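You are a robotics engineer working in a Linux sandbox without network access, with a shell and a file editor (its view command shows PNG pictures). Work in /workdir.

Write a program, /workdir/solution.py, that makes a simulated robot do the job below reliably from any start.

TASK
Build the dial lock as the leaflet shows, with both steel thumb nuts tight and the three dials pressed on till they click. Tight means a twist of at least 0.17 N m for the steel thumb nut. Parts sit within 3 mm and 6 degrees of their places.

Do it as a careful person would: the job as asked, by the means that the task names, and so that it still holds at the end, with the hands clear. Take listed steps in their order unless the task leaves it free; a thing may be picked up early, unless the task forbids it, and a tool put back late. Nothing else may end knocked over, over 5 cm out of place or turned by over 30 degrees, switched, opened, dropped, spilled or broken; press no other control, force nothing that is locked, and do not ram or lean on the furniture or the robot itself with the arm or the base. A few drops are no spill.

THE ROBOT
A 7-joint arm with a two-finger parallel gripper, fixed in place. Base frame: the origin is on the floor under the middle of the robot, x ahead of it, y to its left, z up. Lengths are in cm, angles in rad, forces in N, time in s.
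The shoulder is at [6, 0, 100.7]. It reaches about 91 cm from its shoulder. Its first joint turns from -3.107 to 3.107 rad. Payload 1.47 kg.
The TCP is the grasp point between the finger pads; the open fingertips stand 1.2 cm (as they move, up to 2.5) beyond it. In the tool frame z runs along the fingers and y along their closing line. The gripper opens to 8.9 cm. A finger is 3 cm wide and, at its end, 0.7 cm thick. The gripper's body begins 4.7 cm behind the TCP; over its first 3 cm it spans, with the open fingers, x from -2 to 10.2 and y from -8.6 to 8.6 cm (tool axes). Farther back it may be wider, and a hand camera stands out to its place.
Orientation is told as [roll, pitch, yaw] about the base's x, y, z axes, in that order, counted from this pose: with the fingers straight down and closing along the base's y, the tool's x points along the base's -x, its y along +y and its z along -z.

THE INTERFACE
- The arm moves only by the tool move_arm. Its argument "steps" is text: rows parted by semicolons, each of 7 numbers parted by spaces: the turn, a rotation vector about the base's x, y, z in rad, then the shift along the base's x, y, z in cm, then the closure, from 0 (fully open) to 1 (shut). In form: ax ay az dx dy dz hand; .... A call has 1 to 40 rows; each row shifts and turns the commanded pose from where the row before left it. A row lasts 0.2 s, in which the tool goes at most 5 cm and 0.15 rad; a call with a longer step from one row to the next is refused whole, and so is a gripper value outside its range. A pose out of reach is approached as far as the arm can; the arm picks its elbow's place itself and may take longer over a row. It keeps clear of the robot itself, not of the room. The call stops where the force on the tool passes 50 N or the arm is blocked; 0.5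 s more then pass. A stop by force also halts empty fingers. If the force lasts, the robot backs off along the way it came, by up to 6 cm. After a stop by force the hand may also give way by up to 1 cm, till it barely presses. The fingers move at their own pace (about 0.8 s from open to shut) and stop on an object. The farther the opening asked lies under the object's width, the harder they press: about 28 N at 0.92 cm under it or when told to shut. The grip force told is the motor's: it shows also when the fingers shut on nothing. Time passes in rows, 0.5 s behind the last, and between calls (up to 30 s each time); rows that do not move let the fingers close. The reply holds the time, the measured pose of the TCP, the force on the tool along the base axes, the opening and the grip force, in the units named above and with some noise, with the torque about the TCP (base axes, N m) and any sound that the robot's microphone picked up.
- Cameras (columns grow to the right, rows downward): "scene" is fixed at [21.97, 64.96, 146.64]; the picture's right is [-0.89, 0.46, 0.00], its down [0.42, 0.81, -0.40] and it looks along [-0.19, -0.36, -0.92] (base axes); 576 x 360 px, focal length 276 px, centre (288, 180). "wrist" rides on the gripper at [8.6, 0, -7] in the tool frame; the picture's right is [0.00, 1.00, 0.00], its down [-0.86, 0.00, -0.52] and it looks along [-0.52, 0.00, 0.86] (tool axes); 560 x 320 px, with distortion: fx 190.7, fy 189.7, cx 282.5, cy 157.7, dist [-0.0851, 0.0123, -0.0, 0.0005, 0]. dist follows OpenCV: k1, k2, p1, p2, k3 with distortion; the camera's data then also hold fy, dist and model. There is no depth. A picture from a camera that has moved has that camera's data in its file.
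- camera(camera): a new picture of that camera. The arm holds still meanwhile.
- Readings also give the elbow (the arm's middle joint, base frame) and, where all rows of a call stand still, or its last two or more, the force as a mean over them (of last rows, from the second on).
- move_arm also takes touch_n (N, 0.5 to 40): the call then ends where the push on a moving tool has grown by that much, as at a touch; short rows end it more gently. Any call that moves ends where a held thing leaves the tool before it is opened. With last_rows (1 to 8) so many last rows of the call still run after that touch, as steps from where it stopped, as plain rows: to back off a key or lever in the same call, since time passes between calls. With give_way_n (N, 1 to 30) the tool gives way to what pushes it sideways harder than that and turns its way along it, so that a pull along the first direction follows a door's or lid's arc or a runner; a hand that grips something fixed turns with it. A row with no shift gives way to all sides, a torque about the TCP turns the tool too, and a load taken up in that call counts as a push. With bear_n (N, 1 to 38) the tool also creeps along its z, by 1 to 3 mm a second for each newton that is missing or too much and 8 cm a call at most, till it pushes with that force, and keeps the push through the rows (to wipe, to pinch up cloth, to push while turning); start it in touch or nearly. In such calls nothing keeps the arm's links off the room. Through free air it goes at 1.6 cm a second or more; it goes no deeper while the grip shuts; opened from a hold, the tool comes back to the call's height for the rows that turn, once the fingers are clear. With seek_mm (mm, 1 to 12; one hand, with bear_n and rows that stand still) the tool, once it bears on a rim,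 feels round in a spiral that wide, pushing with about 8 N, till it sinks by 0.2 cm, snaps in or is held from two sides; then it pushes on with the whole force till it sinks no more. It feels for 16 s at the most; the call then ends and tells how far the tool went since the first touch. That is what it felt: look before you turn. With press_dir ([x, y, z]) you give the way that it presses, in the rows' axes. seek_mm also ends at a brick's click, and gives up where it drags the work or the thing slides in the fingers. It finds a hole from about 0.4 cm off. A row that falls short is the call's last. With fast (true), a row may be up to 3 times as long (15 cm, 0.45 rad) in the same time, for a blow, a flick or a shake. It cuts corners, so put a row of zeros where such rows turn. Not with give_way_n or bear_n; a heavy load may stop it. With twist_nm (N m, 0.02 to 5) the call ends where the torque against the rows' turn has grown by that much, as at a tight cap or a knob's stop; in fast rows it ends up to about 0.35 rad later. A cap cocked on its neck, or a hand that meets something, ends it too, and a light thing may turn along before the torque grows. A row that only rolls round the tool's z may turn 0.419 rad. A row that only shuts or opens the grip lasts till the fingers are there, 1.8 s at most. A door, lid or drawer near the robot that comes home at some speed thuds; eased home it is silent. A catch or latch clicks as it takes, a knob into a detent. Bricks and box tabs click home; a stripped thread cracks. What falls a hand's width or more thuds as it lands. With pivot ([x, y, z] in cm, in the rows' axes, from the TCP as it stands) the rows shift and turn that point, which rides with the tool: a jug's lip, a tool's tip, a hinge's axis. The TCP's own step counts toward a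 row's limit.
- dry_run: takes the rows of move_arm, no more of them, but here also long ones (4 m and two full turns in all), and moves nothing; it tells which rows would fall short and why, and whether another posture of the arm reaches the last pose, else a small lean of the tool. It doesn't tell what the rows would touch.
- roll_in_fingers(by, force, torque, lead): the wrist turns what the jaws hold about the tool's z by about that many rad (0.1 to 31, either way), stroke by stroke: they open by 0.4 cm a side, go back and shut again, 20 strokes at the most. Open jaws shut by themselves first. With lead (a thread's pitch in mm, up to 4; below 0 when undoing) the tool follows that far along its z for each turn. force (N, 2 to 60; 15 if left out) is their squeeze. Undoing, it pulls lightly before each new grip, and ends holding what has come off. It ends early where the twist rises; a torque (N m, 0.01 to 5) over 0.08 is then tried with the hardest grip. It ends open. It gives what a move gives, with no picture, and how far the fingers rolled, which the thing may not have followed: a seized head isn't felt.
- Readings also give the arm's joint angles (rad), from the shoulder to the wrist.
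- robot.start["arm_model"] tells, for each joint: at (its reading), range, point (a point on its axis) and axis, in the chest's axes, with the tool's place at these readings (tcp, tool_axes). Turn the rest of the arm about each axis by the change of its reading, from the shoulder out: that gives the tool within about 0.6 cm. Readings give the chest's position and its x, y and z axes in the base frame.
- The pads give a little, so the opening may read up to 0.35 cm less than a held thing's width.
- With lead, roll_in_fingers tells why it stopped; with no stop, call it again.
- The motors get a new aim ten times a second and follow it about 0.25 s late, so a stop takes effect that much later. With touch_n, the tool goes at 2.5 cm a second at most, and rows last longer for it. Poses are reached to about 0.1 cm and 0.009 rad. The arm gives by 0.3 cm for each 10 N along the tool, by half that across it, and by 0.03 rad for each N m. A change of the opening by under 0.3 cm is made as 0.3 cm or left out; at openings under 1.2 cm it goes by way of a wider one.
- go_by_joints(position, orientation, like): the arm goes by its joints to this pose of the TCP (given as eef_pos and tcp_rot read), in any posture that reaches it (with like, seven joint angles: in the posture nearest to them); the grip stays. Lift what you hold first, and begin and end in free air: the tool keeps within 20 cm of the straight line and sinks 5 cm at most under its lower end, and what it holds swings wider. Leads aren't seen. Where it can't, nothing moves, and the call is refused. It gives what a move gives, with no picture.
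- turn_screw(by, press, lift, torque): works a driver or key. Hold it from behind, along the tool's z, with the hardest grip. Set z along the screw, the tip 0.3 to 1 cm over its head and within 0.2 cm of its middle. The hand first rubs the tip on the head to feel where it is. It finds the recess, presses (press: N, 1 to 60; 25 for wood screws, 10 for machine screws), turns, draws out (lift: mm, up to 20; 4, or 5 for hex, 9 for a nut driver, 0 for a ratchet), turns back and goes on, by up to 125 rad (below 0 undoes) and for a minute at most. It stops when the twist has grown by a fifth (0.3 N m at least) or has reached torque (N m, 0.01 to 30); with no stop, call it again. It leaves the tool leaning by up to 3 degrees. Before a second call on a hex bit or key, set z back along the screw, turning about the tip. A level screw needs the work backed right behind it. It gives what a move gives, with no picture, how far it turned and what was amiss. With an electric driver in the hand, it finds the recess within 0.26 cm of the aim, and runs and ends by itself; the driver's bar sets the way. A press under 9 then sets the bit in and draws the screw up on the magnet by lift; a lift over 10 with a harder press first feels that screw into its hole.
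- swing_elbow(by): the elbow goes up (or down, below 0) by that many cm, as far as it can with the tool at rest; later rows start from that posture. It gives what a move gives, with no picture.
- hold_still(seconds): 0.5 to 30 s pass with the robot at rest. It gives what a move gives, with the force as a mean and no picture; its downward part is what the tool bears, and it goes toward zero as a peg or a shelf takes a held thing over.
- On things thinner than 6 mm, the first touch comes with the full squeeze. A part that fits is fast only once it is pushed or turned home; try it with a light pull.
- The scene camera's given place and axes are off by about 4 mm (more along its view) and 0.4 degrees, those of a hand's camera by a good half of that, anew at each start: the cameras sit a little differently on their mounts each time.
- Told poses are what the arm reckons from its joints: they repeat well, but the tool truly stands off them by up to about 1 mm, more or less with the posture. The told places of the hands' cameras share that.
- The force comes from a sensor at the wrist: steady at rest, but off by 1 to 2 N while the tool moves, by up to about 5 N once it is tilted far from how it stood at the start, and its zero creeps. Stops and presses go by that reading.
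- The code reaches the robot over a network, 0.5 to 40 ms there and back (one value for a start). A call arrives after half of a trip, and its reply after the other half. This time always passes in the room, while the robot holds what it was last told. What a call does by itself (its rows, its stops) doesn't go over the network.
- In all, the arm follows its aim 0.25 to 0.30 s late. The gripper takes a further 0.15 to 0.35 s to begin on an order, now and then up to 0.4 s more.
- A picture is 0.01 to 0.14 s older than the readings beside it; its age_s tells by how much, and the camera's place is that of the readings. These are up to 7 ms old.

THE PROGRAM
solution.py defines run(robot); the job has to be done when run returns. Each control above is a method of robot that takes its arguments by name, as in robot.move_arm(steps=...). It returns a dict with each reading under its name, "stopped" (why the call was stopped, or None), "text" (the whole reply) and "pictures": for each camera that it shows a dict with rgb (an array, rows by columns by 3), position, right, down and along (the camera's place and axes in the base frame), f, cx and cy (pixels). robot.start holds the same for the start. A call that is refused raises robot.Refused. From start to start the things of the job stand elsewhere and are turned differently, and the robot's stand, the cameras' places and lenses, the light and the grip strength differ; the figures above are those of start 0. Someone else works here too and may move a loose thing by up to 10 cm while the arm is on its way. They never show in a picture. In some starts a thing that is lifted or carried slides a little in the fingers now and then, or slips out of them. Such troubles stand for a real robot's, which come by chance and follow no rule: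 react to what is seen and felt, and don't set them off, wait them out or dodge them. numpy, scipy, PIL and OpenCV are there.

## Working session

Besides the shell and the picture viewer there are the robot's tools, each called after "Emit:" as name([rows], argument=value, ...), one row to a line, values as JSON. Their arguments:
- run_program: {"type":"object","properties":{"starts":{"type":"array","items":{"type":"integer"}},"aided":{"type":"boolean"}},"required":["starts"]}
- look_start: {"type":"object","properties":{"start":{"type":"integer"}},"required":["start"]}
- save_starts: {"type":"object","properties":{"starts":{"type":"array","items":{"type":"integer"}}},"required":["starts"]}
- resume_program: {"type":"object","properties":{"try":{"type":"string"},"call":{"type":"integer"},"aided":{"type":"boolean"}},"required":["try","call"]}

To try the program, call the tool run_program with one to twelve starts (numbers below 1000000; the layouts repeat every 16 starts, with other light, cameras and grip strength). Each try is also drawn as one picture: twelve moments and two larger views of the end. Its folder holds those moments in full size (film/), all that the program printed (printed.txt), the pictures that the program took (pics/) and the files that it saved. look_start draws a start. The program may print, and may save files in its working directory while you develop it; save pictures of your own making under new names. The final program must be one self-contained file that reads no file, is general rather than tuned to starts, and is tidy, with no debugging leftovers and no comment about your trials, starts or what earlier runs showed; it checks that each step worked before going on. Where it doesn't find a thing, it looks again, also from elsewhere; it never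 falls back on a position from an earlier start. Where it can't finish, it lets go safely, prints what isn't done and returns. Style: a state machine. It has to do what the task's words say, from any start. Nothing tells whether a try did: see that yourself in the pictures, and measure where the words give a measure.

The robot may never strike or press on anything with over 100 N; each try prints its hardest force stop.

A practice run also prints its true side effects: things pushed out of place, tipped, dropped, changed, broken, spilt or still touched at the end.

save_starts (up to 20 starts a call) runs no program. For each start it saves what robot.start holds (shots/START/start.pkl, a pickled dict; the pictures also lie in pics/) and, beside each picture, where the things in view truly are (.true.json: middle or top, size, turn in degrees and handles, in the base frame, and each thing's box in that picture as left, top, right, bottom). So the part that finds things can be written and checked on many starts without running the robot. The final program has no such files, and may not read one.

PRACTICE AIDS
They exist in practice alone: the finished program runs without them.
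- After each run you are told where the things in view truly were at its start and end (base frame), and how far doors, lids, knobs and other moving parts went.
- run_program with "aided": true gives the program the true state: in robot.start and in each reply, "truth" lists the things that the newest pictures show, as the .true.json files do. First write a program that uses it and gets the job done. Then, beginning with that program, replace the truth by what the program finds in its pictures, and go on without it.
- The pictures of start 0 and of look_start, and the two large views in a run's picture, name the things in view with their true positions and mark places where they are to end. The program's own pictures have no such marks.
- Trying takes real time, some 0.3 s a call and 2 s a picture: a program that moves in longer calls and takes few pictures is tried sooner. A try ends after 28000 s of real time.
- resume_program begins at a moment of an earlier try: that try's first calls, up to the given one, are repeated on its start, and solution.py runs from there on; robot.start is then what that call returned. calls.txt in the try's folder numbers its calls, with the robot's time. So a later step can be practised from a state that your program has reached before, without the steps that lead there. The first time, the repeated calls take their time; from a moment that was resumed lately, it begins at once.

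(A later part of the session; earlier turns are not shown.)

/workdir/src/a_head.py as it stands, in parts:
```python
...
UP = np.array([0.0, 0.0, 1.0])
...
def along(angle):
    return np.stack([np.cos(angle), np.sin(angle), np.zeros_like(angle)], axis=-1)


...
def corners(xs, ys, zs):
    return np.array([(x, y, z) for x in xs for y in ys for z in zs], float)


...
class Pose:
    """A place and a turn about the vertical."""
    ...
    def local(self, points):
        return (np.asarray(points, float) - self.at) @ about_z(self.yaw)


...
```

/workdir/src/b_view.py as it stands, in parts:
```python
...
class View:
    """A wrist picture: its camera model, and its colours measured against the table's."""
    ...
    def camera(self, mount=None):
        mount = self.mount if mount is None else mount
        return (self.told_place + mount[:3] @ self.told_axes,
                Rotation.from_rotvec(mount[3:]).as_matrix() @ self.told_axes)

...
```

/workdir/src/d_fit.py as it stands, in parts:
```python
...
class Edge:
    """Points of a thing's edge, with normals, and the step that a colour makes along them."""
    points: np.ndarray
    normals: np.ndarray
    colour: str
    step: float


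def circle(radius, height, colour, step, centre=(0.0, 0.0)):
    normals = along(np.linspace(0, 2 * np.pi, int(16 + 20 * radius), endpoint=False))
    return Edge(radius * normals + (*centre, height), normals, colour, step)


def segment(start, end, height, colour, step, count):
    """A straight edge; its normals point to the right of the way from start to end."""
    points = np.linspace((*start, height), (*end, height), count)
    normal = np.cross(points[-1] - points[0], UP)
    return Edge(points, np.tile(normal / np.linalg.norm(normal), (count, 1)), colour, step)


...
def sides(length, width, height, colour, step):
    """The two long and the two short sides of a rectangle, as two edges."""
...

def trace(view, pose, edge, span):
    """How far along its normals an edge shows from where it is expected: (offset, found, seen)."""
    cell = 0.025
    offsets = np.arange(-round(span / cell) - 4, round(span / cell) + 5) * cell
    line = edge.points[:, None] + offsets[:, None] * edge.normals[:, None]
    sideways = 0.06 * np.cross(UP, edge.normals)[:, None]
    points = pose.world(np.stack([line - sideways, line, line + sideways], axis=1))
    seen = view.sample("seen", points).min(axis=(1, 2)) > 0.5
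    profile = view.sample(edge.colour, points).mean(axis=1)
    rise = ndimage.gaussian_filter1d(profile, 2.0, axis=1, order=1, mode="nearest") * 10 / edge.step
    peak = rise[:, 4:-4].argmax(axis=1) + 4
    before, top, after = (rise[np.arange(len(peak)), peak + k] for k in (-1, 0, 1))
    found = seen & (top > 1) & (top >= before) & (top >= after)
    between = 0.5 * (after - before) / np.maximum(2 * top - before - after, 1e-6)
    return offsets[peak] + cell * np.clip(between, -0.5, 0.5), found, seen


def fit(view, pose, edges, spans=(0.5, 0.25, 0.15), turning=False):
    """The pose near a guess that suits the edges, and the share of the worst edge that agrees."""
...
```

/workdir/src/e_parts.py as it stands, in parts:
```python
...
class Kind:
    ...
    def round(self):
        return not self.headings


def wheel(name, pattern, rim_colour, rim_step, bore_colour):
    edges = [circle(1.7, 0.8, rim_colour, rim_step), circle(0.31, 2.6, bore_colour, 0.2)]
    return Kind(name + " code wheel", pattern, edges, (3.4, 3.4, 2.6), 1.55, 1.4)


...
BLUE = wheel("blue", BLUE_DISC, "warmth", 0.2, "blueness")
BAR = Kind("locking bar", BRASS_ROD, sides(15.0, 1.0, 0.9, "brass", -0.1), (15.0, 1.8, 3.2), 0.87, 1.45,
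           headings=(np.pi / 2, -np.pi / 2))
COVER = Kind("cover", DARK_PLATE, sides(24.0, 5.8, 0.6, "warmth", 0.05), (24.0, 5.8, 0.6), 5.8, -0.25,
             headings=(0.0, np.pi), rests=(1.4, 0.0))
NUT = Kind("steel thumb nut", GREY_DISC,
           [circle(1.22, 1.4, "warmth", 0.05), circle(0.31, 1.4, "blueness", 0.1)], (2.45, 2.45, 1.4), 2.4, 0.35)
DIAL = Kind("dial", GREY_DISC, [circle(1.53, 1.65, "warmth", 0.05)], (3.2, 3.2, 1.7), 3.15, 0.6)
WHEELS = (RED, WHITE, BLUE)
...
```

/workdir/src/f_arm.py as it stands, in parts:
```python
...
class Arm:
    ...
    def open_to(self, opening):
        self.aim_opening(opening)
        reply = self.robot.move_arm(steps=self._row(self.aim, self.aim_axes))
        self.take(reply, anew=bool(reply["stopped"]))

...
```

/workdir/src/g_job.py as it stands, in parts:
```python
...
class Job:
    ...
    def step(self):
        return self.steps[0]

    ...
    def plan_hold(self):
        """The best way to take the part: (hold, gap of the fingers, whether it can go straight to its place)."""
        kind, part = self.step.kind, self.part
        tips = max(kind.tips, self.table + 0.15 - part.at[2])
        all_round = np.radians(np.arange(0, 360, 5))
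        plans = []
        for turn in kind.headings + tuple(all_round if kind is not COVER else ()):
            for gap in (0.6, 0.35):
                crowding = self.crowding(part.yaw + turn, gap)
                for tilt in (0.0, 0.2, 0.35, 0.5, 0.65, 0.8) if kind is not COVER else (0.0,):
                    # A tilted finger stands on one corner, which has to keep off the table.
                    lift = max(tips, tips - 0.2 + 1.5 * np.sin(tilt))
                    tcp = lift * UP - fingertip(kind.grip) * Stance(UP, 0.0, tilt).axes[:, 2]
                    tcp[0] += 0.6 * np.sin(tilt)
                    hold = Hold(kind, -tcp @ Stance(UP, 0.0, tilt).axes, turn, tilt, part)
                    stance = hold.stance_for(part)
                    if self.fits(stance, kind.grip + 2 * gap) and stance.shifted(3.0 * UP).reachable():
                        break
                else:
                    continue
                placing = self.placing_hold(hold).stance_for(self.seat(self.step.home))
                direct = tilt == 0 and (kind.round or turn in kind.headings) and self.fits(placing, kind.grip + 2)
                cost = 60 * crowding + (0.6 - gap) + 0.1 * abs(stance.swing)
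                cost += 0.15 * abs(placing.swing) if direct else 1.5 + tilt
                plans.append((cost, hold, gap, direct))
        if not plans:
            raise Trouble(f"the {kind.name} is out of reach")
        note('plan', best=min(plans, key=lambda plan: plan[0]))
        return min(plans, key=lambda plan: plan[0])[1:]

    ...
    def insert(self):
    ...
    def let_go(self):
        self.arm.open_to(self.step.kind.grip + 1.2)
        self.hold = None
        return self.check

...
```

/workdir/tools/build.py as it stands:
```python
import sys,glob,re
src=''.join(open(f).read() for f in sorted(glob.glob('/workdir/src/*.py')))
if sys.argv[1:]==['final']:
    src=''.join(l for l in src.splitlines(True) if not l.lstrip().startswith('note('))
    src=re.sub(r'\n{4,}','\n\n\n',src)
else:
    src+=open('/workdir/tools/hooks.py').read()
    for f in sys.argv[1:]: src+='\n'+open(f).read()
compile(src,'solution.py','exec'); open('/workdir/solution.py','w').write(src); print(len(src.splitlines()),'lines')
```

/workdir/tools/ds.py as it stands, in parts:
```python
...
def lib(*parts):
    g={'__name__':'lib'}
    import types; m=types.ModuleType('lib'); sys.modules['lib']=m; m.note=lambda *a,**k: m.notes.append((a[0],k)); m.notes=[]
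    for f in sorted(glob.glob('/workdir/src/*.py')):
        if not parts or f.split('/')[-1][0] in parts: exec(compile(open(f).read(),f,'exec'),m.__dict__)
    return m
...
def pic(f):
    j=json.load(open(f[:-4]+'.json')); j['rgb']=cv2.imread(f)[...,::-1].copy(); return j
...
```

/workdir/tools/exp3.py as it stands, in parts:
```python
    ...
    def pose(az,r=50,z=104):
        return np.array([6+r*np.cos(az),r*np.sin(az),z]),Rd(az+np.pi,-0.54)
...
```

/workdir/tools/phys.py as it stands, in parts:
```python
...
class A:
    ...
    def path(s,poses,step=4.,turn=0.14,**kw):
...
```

```bash
cd /workdir && python3 - <<'E'
import re
p='src/d_fit.py'; s=open(p).read()
s=s.replace('''    colour: str
    step: float


def circle(radius, height, colour, step, centre=(0.0, 0.0)):
    normals = along(np.linspace(0, 2 * np.pi, int(16 + 20 * radius), endpoint=False))
    return Edge(radius * normals + (*centre, height), normals, colour, step)
''','''    colour: str
    step: float
    depth: float = 0.0          # where the side faces the camera, the outline lies so much lower


def circle(radius, height, colour, step, depth=0.0):
    normals = along(np.linspace(0, 2 * np.pi, int(16 + 20 * radius), endpoint=False))
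    return Edge(radius * normals + height * UP, normals, colour, step, depth)
''')
s=s[:s.index('def segment(')]+'''def sides(length, width, height, colour, step, depth=0.0):
    """The two long and the two short sides of a rectangle, as two edges."""
    long = corners(np.linspace(-1, 1, 40) * (length / 2 - 0.4), (-width / 2, width / 2), [height])
    short = corners((-length / 2, length / 2), np.linspace(-1, 1, 14) * (width / 2 - 0.25), [height])
    return [Edge(long, np.sign(long) * (0, 1, 0), colour, step, depth),
            Edge(short, np.sign(short) * (1, 0, 0), colour, step, depth)]


'''+s[s.index('def trace('):]
s=s.replace('''    line = edge.points[:, None] + offsets[:, None] * edge.normals[:, None]
''','''    facing = ((pose.local(view.camera()[0]) - edge.points) * edge.normals).sum(axis=1) > 0
    outline = edge.points - edge.depth * facing[:, None] * UP
    line = outline[:, None] + offsets[:, None] * edge.normals[:, None]
''')
open(p,'w').write(s)
p='src/e_parts.py'; s=open(p).read()
s=s.replace('circle(1.7, 0.8, rim_colour, rim_step)','circle(1.7, 0.8, rim_colour, rim_step, 0.8)')
s=s.replace('''sides(15.0, 1.0, 0.9, "brass", -0.1), (15.0, 1.8, 3.2), 0.87, 1.45,
           headings=(np.pi / 2, -np.pi / 2))''','''sides(15.0, 1.0, 0.9, "brass", -0.1, 0.9), (15.0, 1.8, 3.2), 0.87, 1.45,
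           headings=(0.0, np.pi, np.pi / 2))''')
s=s.replace('sides(24.0, 5.8, 0.6, "warmth", 0.05)','sides(24.0, 5.8, 0.6, "warmth", 0.05, 0.6)')
s=s.replace('circle(1.22, 1.4, "warmth", 0.05)','circle(1.22, 1.4, "warmth", 0.05, 1.4)')
s=s.replace('circle(1.53, 1.65, "warmth", 0.05)','circle(1.53, 1.65, "warmth", 0.05, 1.65)')
open(p,'w').write(s)
E
cat > tools/rec.py <<'E'
import sys,glob,pickle,numpy as np
sys.path.insert(0,'/workdir/tools')
from ds import lib,pic
def load(run):
    R=pickle.load(open('/workdir/runs/%s/rec.pkl'%run,'rb'))
    F=sorted(glob.glob('/workdir/runs/%s/pics/*wrist.png'%run),key=lambda f:int(f.split('/')[-1].split('_')[0]))
    F=F[len(F)-len(R):]
    for r,f in zip(R,F): r['file']=f
    return R
def view(L,r): return L.View(pic(r['file']),r['mount'],r['at'],r['axes'],r['opening'])
E
ls runs/015_start4/pics | head -8; ls runs/015_start4/pics | wc -l
python3 - <<'E'
import sys; sys.path.insert(0,'/workdir/tools')
from rec import *
L=lib(); np.set_printoptions(precision=2,suppress=True)
for run in ('015_start14','015_start4'):
    R=load(run); print(run,len(R)); part=None; k=0
    for r in R:
        for tag,n in r['notes']:
            if tag=='measure' and n['share']>.55: part=L.Pose(*n['pose']); kind=[x for x in L.KINDS if x.name==n['kind']][0]
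            if tag=='hover' and k<7:
                k+=1; L.notes.clear()
                p,sh=L.fit(view(L,r),part,kind.edges[:1],(0.4,0.2),turning=not kind.round)
                print(kind.name,r['file'][-14:],'old',n['moved'],round(n['share'],2),'new',part.local(p.at),round(sh,2),round(p.yaw-part.yaw,3),L.notes[-1][1]['grow'])
E
```

```text
000_scene.json
000_scene.png
000_wrist.json
000_wrist.png
005_wrist.json
005_wrist.png
007_wrist.json
007_wrist.png
114
015_start14 60
red code wheel /037_wrist.png old [-0.02 -0.01  0.  ] 0.82 new [-0.36 -0.11  0.  ] 0.5 0.0 [-0.01]
white code wheel /074_wrist.png old [-0.02 -0.    0.  ] 0.74 new [ 0.28 -0.11  0.  ] 0.53 0.0 [-0.02]
blue code wheel /095_wrist.png old [-0.06 -0.06  0.  ] 0.64 new [-0.05 -0.16  0.  ] 0.62 0.0 [-0.01]
locking bar /119_wrist.png old [-0.   -0.11  0.  ] 0.67 new [0.  0.1 0. ] 0.72 0.006 [-0.08]
locking bar /134_wrist.png old [-0.  -0.2  0. ] 0.78 new [0.   0.03 0.  ] 0.82 0.007 [-0.09]
locking bar /151_wrist.png old [ 0.   -0.21  0.  ] 0.79 new [0.   0.02 0.  ] 0.85 0.009 [-0.09]
locking bar /164_wrist.png old [ 0.  -0.2  0. ] 0.78 new [0.   0.03 0.  ] 0.83 0.007 [-0.1]
015_start4 55
red code wheel /046_wrist.png old [0.   0.01 0.  ] 0.68 new [-0.05 -0.1   0.  ] 0.65 0.0 [-0.02]
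white code wheel /080_wrist.png old [-0.   -0.03  0.  ] 0.78 new [-0.17 -0.31  0.  ] 0.54 0.0 [-0.02]
blue code wheel /104_wrist.png old [-0.01  0.03  0.  ] 0.66 new [-0.05 -0.03  0.  ] 0.76 0.0 [-0.01]
locking bar /124_wrist.png old [ 0.  -0.2  0. ] 0.0 new [0.   0.03 0.  ] 0.89 0.008 [-0.07]
locking bar /134_wrist.png old [ 0.   -0.18  0.  ] 0.88 new [0.   0.04 0.  ] 0.86 0.006 [-0.08]
locking bar /151_wrist.png old [ 0.   -0.18  0.  ] 0.0 new [0.   0.06 0.  ] 0.89 0.001 [-0.08]
locking bar /160_wrist.png old [ 0.   -0.18  0.  ] 0.0 new [0.   0.06 0.  ] 0.9 0.001 [-0.08]
```

```bash
cd /workdir && python3 - <<'E'
p='src/e_parts.py'; s=open(p).read()
s=s.replace('circle(1.7, 0.8, rim_colour, rim_step, 0.8)','circle(1.7, 0.8, rim_colour, rim_step)')
s=s.replace('circle(1.22, 1.4, "warmth", 0.05, 1.4)','circle(1.22, 1.4, "warmth", 0.05)')
s=s.replace('circle(1.53, 1.65, "warmth", 0.05, 1.65)','circle(1.53, 1.65, "warmth", 0.05)')
open(p,'w').write(s)
p='src/g_job.py'; s=open(p).read()
s=s.replace("self.arm.open_to(self.step.kind.grip + 1.2)\n        self.hold = None","self.arm.open_to(self.step.kind.grip + 0.8)\n        self.hold = None")
s=s.replace("for turn in kind.headings + tuple(all_round if kind is not COVER else ()):","for turn in kind.headings + tuple(all_round + 0.01 if kind is not COVER else ()):")
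open(p,'w').write(s)
E
python3 tools/build.py
```

```text
1089 lines
```

Emit:
run_program(starts=[14,4,7], aided=true)

```text
start 14: the program ran to its end; ended at 716 s after 247 calls; force stops 0; side effects: none; picture: runs/016_start14/film.png
truly, at the start (base frame, cm): red code wheel middle [43.2, -1.2, 75.3], turned 64.0 degrees; white code wheel middle [57.1, 21.1, 75.3], turned 74.0 degrees; blue code wheel middle [57.3, -0.2, 75.3], turned 11.0 degrees; locking bar middle [32.2, -22.7, 75.6], turned 32.0 degrees; black lock cover middle [40.9, 20.3, 75.7], turned -90.0 degrees; number dial middle [44.8, -21.6, 74.8], turned -49.0 degrees; number dial middle [32.9, 6.4, 74.8], turned -46.0 degrees; number dial middle [52.3, -21.5, 74.8], turned -150.0 degrees; steel thumb nut middle [41.4, -7.4, 74.7], turned 38.0 degrees; steel thumb nut middle [57.4, -7.8, 74.7], turned 170.0 degrees; leaflet middle [77.0, -4.5, 87.3], turned -74.0 degrees
truly, at the end (base frame, cm): locking bar middle [48.2, 0.5, 77.8], turned -90.0 degrees; black lock cover middle [50.0, 0.5, 77.8], turned -90.0 degrees; number dial middle [50.7, 0.5, 79.7], turned -20.0 degrees; number dial middle [50.7, -5.0, 79.7], turned -62.0 degrees; number dial middle [50.7, 6.0, 79.7], turned -125.0 degrees; steel thumb nut middle [50.0, -9.9, 78.8], turned 29.0 degrees; steel thumb nut middle [50.0, 10.9, 78.8], turned 171.0 degrees; cover rest middle [40.9, 20.3, 74.7], turned -90.0 degrees; leaflet middle [77.0, -4.5, 87.3], turned -74.0 degrees

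start 4: the program ran to its end; ended at 885 s after 364 calls; force stops 0; side effects: none; picture: runs/016_start4/film.png
truly, at the start (base frame, cm): red code wheel middle [52.4, 50.8, 75.3], turned -30.0 degrees; white code wheel middle [46.7, 55.2, 75.3], turned -6.0 degrees; blue code wheel middle [46.5, 28.5, 75.3], turned -46.0 degrees; locking bar middle [50.2, 15.5, 75.6], turned 131.0 degrees; black lock cover middle [30.1, 45.2, 75.7], turned -44.0 degrees; number dial middle [43.2, 34.6, 74.8], turned -128.0 degrees; number dial middle [65.1, 23.4, 74.8], turned -18.0 degrees; number dial middle [80.7, 38.7, 74.8], turned -15.0 degrees; steel thumb nut middle [62.7, 29.9, 74.7], turned 45.0 degrees; steel thumb nut middle [68.0, 31.5, 74.7], turned -7.0 degrees
truly, at the end (base frame, cm): blue code wheel middle [53.5, 39.4, 77.5], turned -45.0 degrees; locking bar middle [47.8, 41.5, 77.8], turned -45.0 degrees; black lock cover middle [49.1, 42.8, 77.8], turned -45.0 degrees; number dial middle [45.7, 47.2, 79.7], turned -124.0 degrees; number dial middle [49.6, 43.3, 79.7], turned 80.0 degrees; number dial middle [76.0, 41.2, 74.8], turned 97.0 degrees; steel thumb nut middle [41.8, 50.2, 78.8], turned 61.0 degrees; steel thumb nut middle [56.5, 35.4, 78.8], turned -6.0 degrees; cover rest middle [30.1, 45.2, 74.7], turned -44.0 degrees; blue latch cover middle [7.8, 68.6, 74.2], turned -42.0 degrees
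Stopped: no dial was found
Not done: dial at X = +5.5 cm

start 7: the program ran to its end; ended at 802 s after 285 calls; force stops 0; side effects: none; picture: runs/016_start7/film.png
truly, at the start (base frame, cm): red code wheel middle [34.1, 48.7, 75.3], turned 122.0 degrees; white code wheel middle [21.9, 66.1, 75.3], turned 37.0 degrees; blue code wheel middle [14.5, 65.2, 75.3], turned -134.0 degrees; locking bar middle [40.1, 35.8, 75.6], turned -30.0 degrees; black lock cover middle [20.8, 47.3, 75.7], turned -47.0 degrees; number dial middle [46.6, 57.2, 74.8], turned -36.0 degrees; number dial middle [56.2, 21.1, 74.8], turned -19.0 degrees; number dial middle [75.8, 43.7, 74.8], turned 151.0 degrees; steel thumb nut middle [45.2, 25.1, 74.7], turned 57.0 degrees; steel thumb nut middle [56.7, 32.7, 74.7], turned 44.0 degrees; cover rest middle [20.8, 47.3, 74.7], turned -47.0 degrees
truly, at the end (base frame, cm): locking bar middle [40.8, 48.6, 77.8], turned -45.0 degrees; black lock cover middle [42.1, 49.8, 77.8], turned -45.0 degrees; number dial middle [38.7, 54.3, 79.7], turned -46.0 degrees; number dial middle [42.5, 50.4, 79.7], turned 7.0 degrees; number dial middle [46.5, 46.5, 79.8], turned 166.0 degrees; steel thumb nut middle [49.4, 42.5, 78.8], turned 53.0 degrees; steel thumb nut middle [34.7, 57.2, 78.8], turned 50.0 degrees; cover rest middle [20.8, 47.3, 74.7], turned -47.0 degrees
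```

```bash
cd /workdir; sed -n '48,200p' runs/016_start14/log.txt | cut -c1-210
```

```text
   measure kind=locking bar pose=Pose([ 32.26 -22.78  74.06],32.3) share=0.613  TRUE locking bar d=[-0.    0.1   1.54] yaw 32.0 tilt 0
   way shown=(0.644,0.076) 
== [88 t166] pick locking bar 7
   plan best=(0.365,Hold([0.   0.   3.93] turn 0 tilt 0.00 w 0.00),0.600,True) 
   hover moved=[-0.    -0.036  0.   ] share=0.800 turn=-0.005 
   held hold=Hold([-0.05  0.    4.01] turn 0 tilt 0.00 w 0.87)  TRUE locking bar d=[-0.07 -0.24  2.47] yaw 32.0 tilt 1
   over hold=Hold([-0.05  0.    4.01] turn 0 tilt 0.00 w 0.87)  TRUE locking bar d=[-0.05 -0.18  2.47] yaw -90.0 tilt 0
== [104 t192] insert locking bar 7
     #105 move_arm {'touch_n': 4.0} [47.97, 0.44, 80.25] F [0.3, 0.5, 0.1] w 0.87 | stopped in row 18: touch (line)
   down left=-0.020 k=0 
   placed  TRUE locking bar d=[0.01 0.25 3.74] yaw -90.0 tilt 0
== [108 t201] find_part cover 6
   measure kind=cover pose=Pose([40.92 20.29 75.46],90.6) share=0.929  TRUE black lock cover d=[0.01 0.02 0.24] yaw -90.0 tilt 0
   way shown=(0.000,0.681) 
== [110 t204] pick cover 6
   plan best=(0.340,Hold([0.   0.   1.88] turn 180 tilt 0.00 w 0.00),0.600,True) 
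   hover moved=[-0.    -0.038  0.   ] share=0.920 turn=-0.001 
   held hold=Hold([0.07 0.   1.92] turn 180 tilt 0.00 w 5.81)  TRUE black lock cover d=[0.08 0.   1.68] yaw -90.0 tilt 0
   over hold=Hold([0.07 0.   1.92] turn 180 tilt 0.00 w 5.81)  TRUE black lock cover d=[-0.03  0.05  1.7 ] yaw -90.0 tilt 0
== [122 t222] insert cover 6
     #123 move_arm {'touch_n': 4.0} [50.01, 0.38, 80.76] F [0.2, 0.2, 0.3] w 5.81 | stopped in row 16: touch (line)
   down left=1.080 k=0 
     #124 move_arm {'bear_n': 8.0, 'seek_mm': 3} [50.01, 0.5, 79.49] F [0.2, 0.2, 0.2] w 5.81 | the tool went since the first touch: [-0.06, 0.12, -1.29] / stopped in row 3: it sank and bears again, or is held 
   sought left=-0.190 
   placed  TRUE black lock cover d=[0.02 0.02 3.74] yaw -90.0 tilt 0
== [127 t237] find_part steel thumb nut 5
   measure kind=steel thumb nut pose=Pose([57.33 -7.83 74.06],0.0) share=0.950  TRUE steel thumb nut d=[0.07 0.03 0.64] yaw 170.0 tilt 0
== [129 t240] pick steel thumb nut 5
   plan best=(0.037,Hold([0.   0.   2.84] turn 351 tilt 0.00 w 0.00),0.600,True) 
   hover moved=[-0.007 -0.025  0.   ] share=0.900 turn=0.000 
   held hold=Hold([-0.05  0.    2.79] turn 351 tilt 0.00 w 2.36)  TRUE steel thumb nut d=[ 0.02 -0.04  2.15] yaw 170.0 tilt 0
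   over hold=Hold([-0.05  0.    2.79] turn 90 tilt 0.00 w 2.36)  TRUE steel thumb nut d=[-0.01 -0.02  2.2 ] yaw 180.0 tilt 0
== [138 t250] insert steel thumb nut 5
     #139 move_arm {'touch_n': 4.0} [50.0, 10.88, 81.58] F [-0.1, 0.6, 0.0] w 2.36 | stopped in row 10: touch (line)
   down left=0.010 k=0 
== [139 t252] tighten steel thumb nut 5
     #140 roll_in_fingers {'by': 18.84955592153876, 'force': 15, 'torque': 0.25, 'lead': 1.0} [50.06, 10.86, 81.37] F [0.0, 0.1, -0.4] w 3.61 | fingers rolled: 18.85
     #141 roll_in_fingers {'by': 18.84955592153876, 'force': 15, 'torque': 0.25, 'lead': 1.0} [49.94, 10.87, 81.17] F [0.1, 0.3, -0.2] w 3.61 | fingers rolled: 15.708
     #142 roll_in_fingers {'by': 18.84955592153876, 'force': 15, 'torque': 0.25, 'lead': 1.0} [49.94, 10.86, 81.17] F [0.3, 0.6, 0.2] w 3.61 | fingers rolled: 3.194 / stopped: the twist at the wrist rose to the
   tight turned=37.752 text=8.42]
chest position: [0.01, -0.0, 100.69]
chest axes: [[1.0, 0.0, 0.0], [0.0, 1.0, 0.0], [0.0, 0.0, 1.0]]
fingers rolled: 3.194
strokes: 4
stopped: the twist at the wrist rose to the torque asked for 
   placed  TRUE steel thumb nut d=[0.02 0.04 4.74] yaw 171.0 tilt 0
== [145 t415] find_part steel thumb nut 4
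   measure kind=steel thumb nut pose=Pose([41.44 -7.36 74.06],0.0) share=1.000  TRUE steel thumb nut d=[-0.04 -0.04  0.64] yaw 38.0 tilt 0
== [147 t418] pick steel thumb nut 4
   plan best=(0.037,Hold([0.   0.   2.84] turn 351 tilt 0.00 w 0.00),0.600,True) 
   hover moved=[-0.01  -0.008  0.   ] share=1.000 turn=0.000 
   held hold=Hold([0.  0.  2.8] turn 351 tilt 0.00 w 2.47)  TRUE steel thumb nut d=[ 0.06 -0.02  2.16] yaw 37.0 tilt 0
   over hold=Hold([0.  0.  2.8] turn 90 tilt 0.00 w 2.47)  TRUE steel thumb nut d=[-0.01  0.05  2.2 ] yaw 47.0 tilt 0
== [156 t427] insert steel thumb nut 4
     #157 move_arm {'touch_n': 4.0} [50.01, -9.89, 82.16] F [0.1, -0.4, -0.1] w 2.47 | stopped in row 6: touch (line)
   down left=0.580 k=0 
     #158 move_arm {'bear_n': 8.0, 'seek_mm': 3} [49.91, -9.95, 81.52] F [0.3, -0.2, 0.8] w 2.43 | the tool went since the first touch: [-0.05, -0.02, -0.05] / stopped in row 3: it sank and bears again, or is h
   sought left=-0.059 
== [158 t439] tighten steel thumb nut 4
     #159 roll_in_fingers {'by': 18.84955592153876, 'force': 15, 'torque': 0.25, 'lead': 1.0} [49.99, -9.9, 81.2] F [-0.3, 0.6, 0.4] w 3.72 | fingers rolled: 18.85
     #160 roll_in_fingers {'by': 18.84955592153876, 'force': 15, 'torque': 0.25, 'lead': 1.0} [50.0, -9.94, 81.08] F [-0.1, 0.8, 0.4] w 3.61 | fingers rolled: 16.232
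     #161 roll_in_fingers {'by': 18.84955592153876, 'force': 15, 'torque': 0.25, 'lead': 1.0} [50.0, -9.87, 81.09] F [-0.2, 1.0, 0.2] w 3.69 | fingers rolled: 2.321 / stopped: the twist at the wrist rose to the
   tight turned=37.403 text=8.19]
chest position: [0.01, -0.0, 100.69]
chest axes: [[1.0, 0.0, 0.0], [0.0, 1.0, 0.0], [0.0, 0.0, 1.0]]
fingers rolled: 2.321
strokes: 3
stopped: the twist at the wrist rose to the torque asked for 
   placed  TRUE steel thumb nut d=[ 0.02 -0.01  4.74] yaw 29.0 tilt 0
== [164 t595] find_part dial 3
   measure kind=dial pose=Pose([ 52.32 -21.43  74.06],0.0) share=0.957  TRUE number dial d=[-0.02 -0.07  0.74] yaw -150.0 tilt 0
== [166 t596] pick dial 3
   plan best=(0.020,Hold([0.   0.   3.06] turn 336 tilt 0.00 w 0.00),0.600,True) 
   hover moved=[ 0.068 -0.067  0.   ] share=0.978 turn=0.000 
   held hold=Hold([-0.02  0.    3.04] turn 336 tilt 0.00 w 3.19)  TRUE number dial d=[ 0.04 -0.    2.2 ] yaw -150.0 tilt 0
   over hold=Hold([-0.02  0.    3.04] turn 90 tilt 0.00 w 3.19)  TRUE number dial d=[-0.01 -0.    2.22] yaw -125.0 tilt 0
== [181 t614] insert dial 3
     #182 move_arm {'touch_n': 4.0} [50.71, 5.99, 82.07] F [-0.3, 0.8, 0.8] w 3.19 | stopped in row 13: touch (line)
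   down left=0.010 k=0 
== [182 t618] press dial 3
     #186 move_arm {'touch_n': 12} [50.68, 6.07, 83.12] F [-1.2, 0.7, 1.8] w 0.0 | stopped in row 15: touch (line)
   press force=12 z=-0.017 
     #187 move_arm {'touch_n': 20} [50.72, 6.03, 83.03] F [-0.3, 0.7, 0.2] w 0.0 | heard: snap / stopped in row 10: touch (line)
   press force=20 z=-0.107 heard=heard: snap 
   placed  TRUE number dial d=[0.02 0.03 5.64] yaw -125.0 tilt 0
== [190 t630] find_part dial 2
   measure kind=dial pose=Pose([ 44.74 -21.6   74.06],0.0) share=0.935  TRUE number dial d=[0.06 0.   0.74] yaw -49.0 tilt 0
== [192 t633] pick dial 2
   plan best=(0.002,Hold([0.   0.   3.06] turn 331 tilt 0.00 w 0.00),0.600,True) 
   hover moved=[ 0.032 -0.043  0.   ] share=0.957 turn=0.000 
   held hold=Hold([-0.    0.    3.01] turn 331 tilt 0.00 w 3.19)  TRUE number dial d=[ 0.05 -0.02  2.17] yaw -49.0 tilt 0
   over hold=Hold([-0.    0.    3.01] turn 90 tilt 0.00 w 3.19)  TRUE number dial d=[-0.02  0.01  2.18] yaw -20.0 tilt 0
== [208 t652] insert dial 2
     #209 move_arm {'touch_n': 4.0} [50.7, 0.48, 82.04] F [-0.5, 0.5, 0.7] w 3.19 | stopped in row 12: touch (line)
   down left=0.010 k=0 
== [209 t655] press dial 2
     #213 move_arm {'touch_n': 12} [50.74, 0.55, 83.09] F [-1.2, 0.5, 1.6] w 0.0 | stopped in row 15: touch (line)
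   press force=12 z=-0.047 
     #214 move_arm {'touch_n': 20} [50.71, 0.52, 83.02] F [-0.4, 0.7, 0.7] w 0.0 | heard: snap / stopped in row 9: touch (line)
   press force=20 z=-0.117 heard=heard: snap 
   placed  TRUE number dial d=[0.02 0.02 5.64] yaw -20.0 tilt 0
== [217 t667] find_part dial 1
   measure kind=dial pose=Pose([32.81  6.48 74.06],0.0) share=1.000  TRUE number dial d=[ 0.09 -0.08  0.74] yaw -46.0 tilt 0
== [219 t669] pick dial 1
   plan best=(0.020,Hold([0.   0.   3.06] turn 16 tilt 0.00 w 0.00),0.600,True) 
   hover moved=[ 0.096 -0.067  0.   ] share=0.978 turn=0.000 
   held hold=Hold([-0.02 -0.    3.03] turn 16 tilt 0.00 w 3.15)  TRUE number dial d=[0.04 0.04 2.19] yaw -46.0 tilt 0
   over hold=Hold([-0.02 -0.    3.03] turn 90 tilt 0.00 w 3.15)  TRUE number dial d=[-0.04 -0.06  2.24] yaw -61.0 tilt 0
== [233 t686] insert dial 1
     #234 move_arm {'touch_n': 4.0} [50.72, -4.99, 82.88] F [-0.5, 0.5, 0.1] w 3.15 | stopped in row 6: touch (line)
   down left=0.830 k=0 
     #235 move_arm {'bear_n': 8.0, 'seek_mm': 3} [50.6, -4.99, 82.01] F [0.1, 0.3, 1.0] w 3.15 | the tool went since the first touch: [-0.15, -0.01, 0.0] / stopped in row 3: it sank and bears again, or is held 
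   sought left=-0.040 
== [235 t695] press dial 1
     #239 move_arm {'touch_n': 12} [50.79, -4.98, 83.09] F [-0.8, 0.4, 1.8] w 0.0 | stopped in row 15: touch (line)
   press force=12 z=-0.047 
     #240 move_arm {'touch_n': 20} [50.78, -5.0, 83.09] F [-1.0, 0.6, 1.7] w 0.0 | stopped in row 9: touch (line)
   press force=20 z=-0.047 
     #241 move_arm {'touch_n': 30} [50.84, -5.01, 83.08] F [-1.4, 1.4, 3.8] w 0.0 | stopped in row 13: touch (line)
   press force=30 z=-0.057 
     #242 move_arm {'touch_n': 38} [50.78, -4.97, 82.97] F [-0.8, 1.0, 1.8] w 0.0 | heard: snap / stopped in row 15: touch (line)
   press force=38 z=-0.167 heard=heard: snap 
   placed  TRUE number dial d=[0.02 0.   5.64] yaw -62.0 tilt 0
== [245 t714] withdraw  0
```

View /workdir/runs/016_start14/film.png

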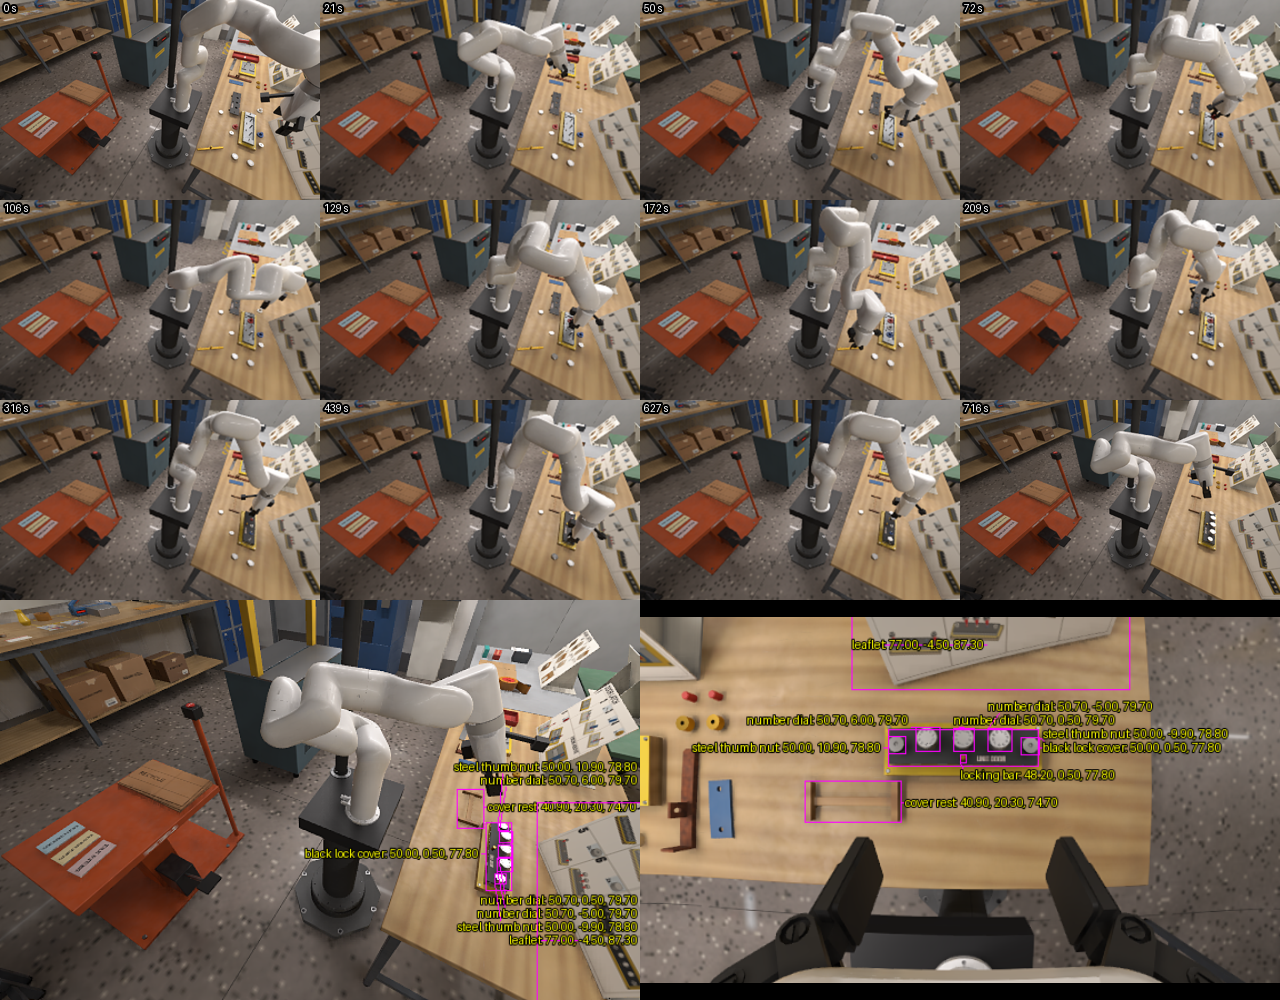

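```bash
cd /workdir && awk '/find_part dial 1/{f=1} f' runs/016_start4/log.txt | cut -c1-200 | head -50; echo ------; awk '/find_part dial 3/{f=1} f' runs/016_start7/log.txt | cut -c1-200 | grep -v "^   over\|^   hover\|^== .*insert"
```

```text
== [300 t776] find_part dial 1
== [302 t778] find_part dial 1
== [302 t778] survey dial 1
== [304 t782] find_part dial 1
== [304 t782] survey dial 1
== [306 t784] find_part dial 1
== [308 t788] find_part dial 1
== [308 t788] survey dial 1
== [310 t791] find_part dial 1
   measure kind=white code wheel pose=Pose([75.95 41.17 74.02],0.0) share=0.818  TRUE number dial d=[0.05 0.03 0.78] yaw 97.0 tilt 180
== [312 t795] find_part dial 1
== [314 t797] find_part dial 1
== [316 t800] find_part dial 1
== [316 t800] survey dial 1
== [318 t802] find_part dial 1
== [318 t802] survey dial 1
== [320 t805] find_part dial 1
== [320 t805] survey dial 1
== [322 t810] find_part dial 1
== [322 t810] survey dial 1
== [324 t815] find_part dial 1
== [324 t815] survey dial 1
== [326 t821] find_part dial 1
== [328 t825] find_part dial 1
== [330 t827] find_part dial 1
== [332 t828] find_part dial 1
== [332 t828] survey dial 1
== [334 t832] find_part dial 1
== [336 t837] find_part dial 1
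== [336 t837] survey dial 1
== [338 t840] find_part dial 1
== [338 t840] survey dial 1
== [340 t842] find_part dial 1
== [342 t846] find_part dial 1
== [342 t846] survey dial 1
== [344 t849] find_part dial 1
== [346 t853] find_part dial 1
== [346 t853] survey dial 1
== [348 t855] find_part dial 1
== [348 t855] survey dial 1
== [350 t858] find_part dial 1
== [350 t858] survey dial 1
== [352 t862] find_part dial 1
== [352 t862] survey dial 1
== [354 t868] find_part dial 1
== [354 t868] survey dial 1
== [356 t873] find_part dial 1
== [358 t878] find_part dial 1
== [360 t880] find_part dial 1
== [362 t881] find_part dial 1
------
== [196 t649] find_part dial 3
   measure kind=dial pose=Pose([46.59 57.07 73.89],0.0) share=0.913  TRUE number dial d=[0.01 0.13 0.91] yaw -36.0 tilt 0
== [198 t652] pick dial 3
   plan best=(0.038,Hold([0.   0.   3.06] turn 56 tilt 0.00 w 0.00),0.600,True) 
   held hold=Hold([0.02 0.   3.01] turn 56 tilt 0.00 w 3.20)  TRUE number dial d=[ 0.13 -0.06  2.  ] yaw -36.0 tilt 0
     #212 move_arm {'touch_n': 4.0} [38.71, 54.11, 82.68] F [-0.8, -0.6, -0.8] w 3.2 | stopped in row 7: touch (line)
   down left=0.820 k=0 
     #213 move_arm {'bear_n': 8.0, 'seek_mm': 3} [38.63, 54.04, 81.85] F [-0.2, -0.1, 0.6] w 3.2 | the tool went since the first touch: [-0.05, -0.11, 0.01] / stopped in row 3: it sank and bears again
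   sought left=-0.009 
== [213 t677] press dial 3
     #217 move_arm {'touch_n': 12} [38.74, 54.17, 83.02] F [-0.1, -0.4, 0.9] w 0.0 | stopped in row 18: touch (line)
   press force=12 z=0.051 
     #218 move_arm {'touch_n': 20} [38.73, 54.17, 83.02] F [0.1, -0.4, 1.2] w 0.0 | stopped in row 15: touch (line)
   press force=20 z=0.051 
     #219 move_arm {'touch_n': 30} [38.78, 54.11, 82.92] F [-0.8, -1.0, 2.8] w 0.0 | heard: snap / stopped in row 20: touch (line)
   press force=30 z=-0.049 heard=heard: snap 
   placed  TRUE number dial d=[-0.14  0.1   5.81] yaw -46.0 tilt 0
== [222 t696] find_part dial 2
   measure kind=dial pose=Pose([56.22 20.85 73.89],0.0) share=0.957  TRUE number dial d=[-0.02  0.25  0.91] yaw -19.0 tilt 0
== [224 t699] pick dial 2
   plan best=(0.027,Hold([0.   0.   3.06] turn 21 tilt 0.00 w 0.00),0.600,True) 
   held hold=Hold([0.03 0.   3.01] turn 21 tilt 0.00 w 3.17)  TRUE number dial d=[ 0.15 -0.1   2.  ] yaw -18.0 tilt 0
     #233 move_arm {'touch_n': 4.0} [42.6, 50.22, 82.75] F [-0.8, -0.3, 0.0] w 3.17 | stopped in row 7: touch (line)
   down left=0.890 k=0 
     #234 move_arm {'bear_n': 8.0, 'seek_mm': 3} [42.58, 50.25, 81.87] F [-0.4, -0.5, 0.4] w 3.17 | the tool went since the first touch: [-0.04, -0.02, -0.86] / stopped in row 3: it sank and bears aga
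   sought left=0.010 
== [234 t714] press dial 2
     #238 move_arm {'touch_n': 12} [42.6, 50.3, 83.04] F [-0.1, -0.4, 0.8] w 0.0 | stopped in row 17: touch (line)
   press force=12 z=0.071 
     #239 move_arm {'touch_n': 20} [42.6, 50.29, 83.04] F [-0.1, -0.6, 1.3] w 0.0 | stopped in row 14: touch (line)
   press force=20 z=0.071 
     #240 move_arm {'touch_n': 30} [42.6, 50.31, 82.93] F [-0.7, -0.9, 3.4] w 0.0 | heard: snap / stopped in row 20: touch (line)
   press force=30 z=-0.039 heard=heard: snap 
   placed  TRUE number dial d=[-0.2   0.04  5.81] yaw 7.0 tilt 0
== [243 t732] find_part dial 1
   measure kind=dial pose=Pose([75.82 43.57 73.89],0.0) share=0.913  TRUE number dial d=[-0.02  0.13  0.91] yaw 151.0 tilt 0
== [245 t736] pick dial 1
   plan best=(2.002,Hold([-0.79  0.    3.31] turn 31 tilt 0.50 w 0.00),0.600,False) 
   held hold=Hold([-0.73  0.    3.21] turn 31 tilt 0.50 w 3.17)  TRUE number dial d=[-0.16 -0.17  2.37] yaw 151.0 tilt 0
== [252 t744] bring_nearer dial 1
== [252 t744] set_down dial 1
     #254 move_arm {'touch_n': 3.0} [60.3, 26.78, 77.04] F [0.5, -0.2, 0.1] w 3.17 | stopped in row 18: touch (line)
== [255 t752] find_part dial 1
   measure kind=dial pose=Pose([61.11 27.19 73.89],0.0) share=0.783  TRUE number dial d=[0.09 0.21 0.91] yaw 147.0 tilt 0
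== [257 t754] pick dial 1
   plan best=(0.012,Hold([0.   0.   3.06] turn 26 tilt 0.00 w 0.00),0.600,True) 
   held hold=Hold([ 0.06 -0.    3.06] turn 26 tilt 0.00 w 3.17)  TRUE number dial d=[ 0.19 -0.09  2.05] yaw 146.0 tilt 0
     #273 move_arm {'touch_n': 4.0} [46.42, 46.29, 81.83] F [-0.2, -0.6, 0.3] w 3.17 | stopped in row 12: touch (line)
   down left=-0.080 k=0 
== [273 t776] press dial 1
     #277 move_arm {'touch_n': 12} [46.49, 46.36, 83.03] F [-0.4, -0.7, 0.7] w 0.0 | stopped in row 17: touch (line)
   press force=12 z=0.061 
     #278 move_arm {'touch_n': 20} [46.49, 46.34, 83.03] F [-0.5, -1.4, 2.1] w 0.0 | stopped in row 13: touch (line)
   press force=20 z=0.061 
     #279 move_arm {'touch_n': 30} [46.49, 46.36, 83.03] F [-0.5, -1.0, 2.7] w 0.0 | stopped in row 19: touch (line)
   press force=30 z=0.061 
     #280 move_arm {'touch_n': 38} [46.49, 46.36, 83.03] F [-0.9, -1.3, 3.8] w 0.0 | stopped in row 24: touch (line)
   press force=38 z=0.061 
   placed  TRUE number dial d=[-0.11  0.13  5.91] yaw 166.0 tilt 0
== [283 t799] withdraw  0
```

```bash
cd /workdir && awk '/placed/{n++} n>=9' runs/016_start4/log.txt | cut -c1-220 | head -32; grep -n "lock pose" runs/016_start*/log.txt | cut -c1-250; sed -n '270,282p' runs/016_start7/calls.txt | cut -c1-160
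```

```text
   placed  TRUE number dial d=[-0.02 -0.01  5.68] yaw 80.0 tilt 0
== [300 t776] find_part dial 1
== [302 t778] find_part dial 1
== [302 t778] survey dial 1
== [304 t782] find_part dial 1
== [304 t782] survey dial 1
== [306 t784] find_part dial 1
== [308 t788] find_part dial 1
== [308 t788] survey dial 1
== [310 t791] find_part dial 1
   measure kind=white code wheel pose=Pose([75.95 41.17 74.02],0.0) share=0.818  TRUE number dial d=[0.05 0.03 0.78] yaw 97.0 tilt 180
== [312 t795] find_part dial 1
== [314 t797] find_part dial 1
== [316 t800] find_part dial 1
== [316 t800] survey dial 1
== [318 t802] find_part dial 1
== [318 t802] survey dial 1
== [320 t805] find_part dial 1
== [320 t805] survey dial 1
== [322 t810] find_part dial 1
== [322 t810] survey dial 1
== [324 t815] find_part dial 1
== [324 t815] survey dial 1
== [326 t821] find_part dial 1
== [328 t825] find_part dial 1
== [330 t827] find_part dial 1
== [332 t828] find_part dial 1
== [332 t828] survey dial 1
== [334 t832] find_part dial 1
== [336 t837] find_part dial 1
== [336 t837] survey dial 1
== [338 t840] find_part dial 1
runs/016_start14/log.txt:7:   lock pose=Pose([49.98  0.52 74.06],-89.9) share=0.932 mount=[-0.072  0.067  0.295 -0.004 -0.002  0.001] views=6 
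runs/016_start4/log.txt:10:   lock pose=Pose([49.13 42.79 74.02],-45.0) share=0.928 mount=[-0.147  0.079  0.318 -0.002  0.001  0.001] views=6 
runs/016_start7/log.txt:13:   lock pose=Pose([42.11 49.73 73.89],-45.1) share=0.926 mount=[-0.035 -0.098 -0.045 -0.002 -0.003 -0.   ] views=6 
270 771.4 s move_arm
271 772.6 s move_arm
272 772.6 s camera
273 775.6 s move_arm
274 776.8 s move_arm
275 777.8 s move_arm
276 779.2 s move_arm
277 783.1 s move_arm
278 786.3 s move_arm
279 790.7 s move_arm
280 796.0 s move_arm
281 797.0 s move_arm
282 798.8 s move_arm
```

```bash
cd /workdir && grep -n "tilt 0\.[1-9]\|dropped\|set_down\|bring_nearer" runs/016_start4/log.txt | cut -c1-200; awk '/find_part dial 3/{f=1} f' runs/016_start4/log.txt | cut -c1-200 | head -42 | grep -v "press\|#2[0-9][0-9] move_arm {'touch_n': [123][028]}"
```

```text
104:== [170 t430] dropped steel thumb nut 4
105:   dropped 
119:== [187 t453] dropped steel thumb nut 4
120:   dropped 
161:== [239 t684] set_down dial 3
182:   plan best=(2.153,Hold([-1.08  0.    3.28] turn 26 tilt 0.65 w 0.00),0.600,False) 
184:   held hold=Hold([-1.08  0.    3.22] turn 26 tilt 0.65 w 3.15)  TRUE number dial d=[-0.57 -0.02  2.5 ] yaw -15.0 tilt 0
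185:== [270 t730] bring_nearer dial 2
186:== [270 t730] set_down dial 2
188:== [271 t732] dropped dial 2
189:   dropped 
== [215 t642] find_part dial 3
   measure kind=dial pose=Pose([65.15 23.44 74.02],0.0) share=1.000  TRUE number dial d=[-0.05 -0.04  0.78] yaw -18.0 tilt 0
== [217 t644] pick dial 3
   plan best=(0.015,Hold([0.   0.   3.06] turn 21 tilt 0.00 w 0.00),0.600,True) 
   hover moved=[ 0.01  -0.007  0.   ] share=0.978 turn=0.000 
   held hold=Hold([ 0.01 -0.    3.1 ] turn 21 tilt 0.00 w 3.15)  TRUE number dial d=[-0.04  0.    2.22] yaw -18.0 tilt 0
   over hold=Hold([ 0.01 -0.    3.1 ] turn 90 tilt 0.00 w 3.15)  TRUE number dial d=[-0.06  0.02  3.05] yaw 11.0 tilt 1
== [229 t659] insert dial 3
     #230 move_arm {'touch_n': 4.0} [45.76, 47.21, 82.89] F [-0.2, 0.0, 1.0] w 3.11 | stopped in row 8: touch (line)
   down left=0.810 k=0 
     #231 move_arm {'bear_n': 8.0, 'seek_mm': 3} [45.63, 47.15, 82.88] F [0.5, 0.4, 1.2] w 3.11 | the tool went since the first touch: [-0.1, -0.1, 0.04] / stopped in row 3: it sank and bears again, o
   sought left=0.801 
     #238 move_arm {'touch_n': 4.0} [45.76, 47.18, 82.87] F [-0.2, 0.2, 0.9] w 3.11 | stopped in row 6: touch (line)
   down left=0.790 k=1 
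     #239 move_arm {'bear_n': 8.0, 'seek_mm': 6} [45.7, 47.09, 82.9] F [0.1, 0.5, 1.0] w 3.11 | the tool went since the first touch: [-0.07, -0.07, 0.02] / stopped in row 3: it sank and bears again, o
   sought left=0.821 
== [239 t684] set_down dial 3
     #241 move_arm {'touch_n': 3.0} [65.17, 23.43, 77.92] F [0.0, 0.1, 0.7] w 3.07 | stopped in row 10: touch (line)
== [242 t690] find_part dial 3
   measure kind=dial pose=Pose([43.16 34.59 74.02],0.0) share=1.000  TRUE number dial d=[0.04 0.01 0.78] yaw -128.0 tilt 0
== [244 t693] pick dial 3
   plan best=(0.017,Hold([0.   0.   3.06] turn 41 tilt 0.00 w 0.00),0.600,True) 
   hover moved=[0.025 0.038 0.   ] share=1.000 turn=0.000 
   held hold=Hold([ 0.04 -0.    3.01] turn 41 tilt 0.00 w 3.15)  TRUE number dial d=[ 0.08 -0.01  2.13] yaw -128.0 tilt 0
   over hold=Hold([ 0.04 -0.    3.01] turn 90 tilt 0.00 w 3.15)  TRUE number dial d=[ 0.04 -0.03  2.14] yaw -124.0 tilt 0
== [252 t702] insert dial 3
     #253 move_arm {'touch_n': 4.0} [45.73, 47.13, 81.98] F [-0.4, 0.0, 0.8] w 3.15 | stopped in row 13: touch (line)
   down left=-0.010 k=0 
   placed  TRUE number dial d=[-0.04 -0.01  5.68] yaw -124.0 tilt 0
== [261 t719] find_part dial 2
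   measure kind=dial pose=Pose([80.74 38.7  74.02],0.0) share=0.935  TRUE number dial d=[-0.04  0.    0.78] yaw -15.0 tilt 0
== [263 t722] pick dial 2
   plan best=(2.153,Hold([-1.08  0.    3.28] turn 26 tilt 0.65 w 0.00),0.600,False) 
   hover moved=[-0.044 -0.015  0.   ] share=0.978 turn=0.000 
   held hold=Hold([-1.08  0.    3.22] turn 26 tilt 0.65 w 3.15)  TRUE number dial d=[-0.57 -0.02  2.5 ] yaw -15.0 tilt 0
== [270 t730] bring_nearer dial 2
== [270 t730] set_down dial 2
```

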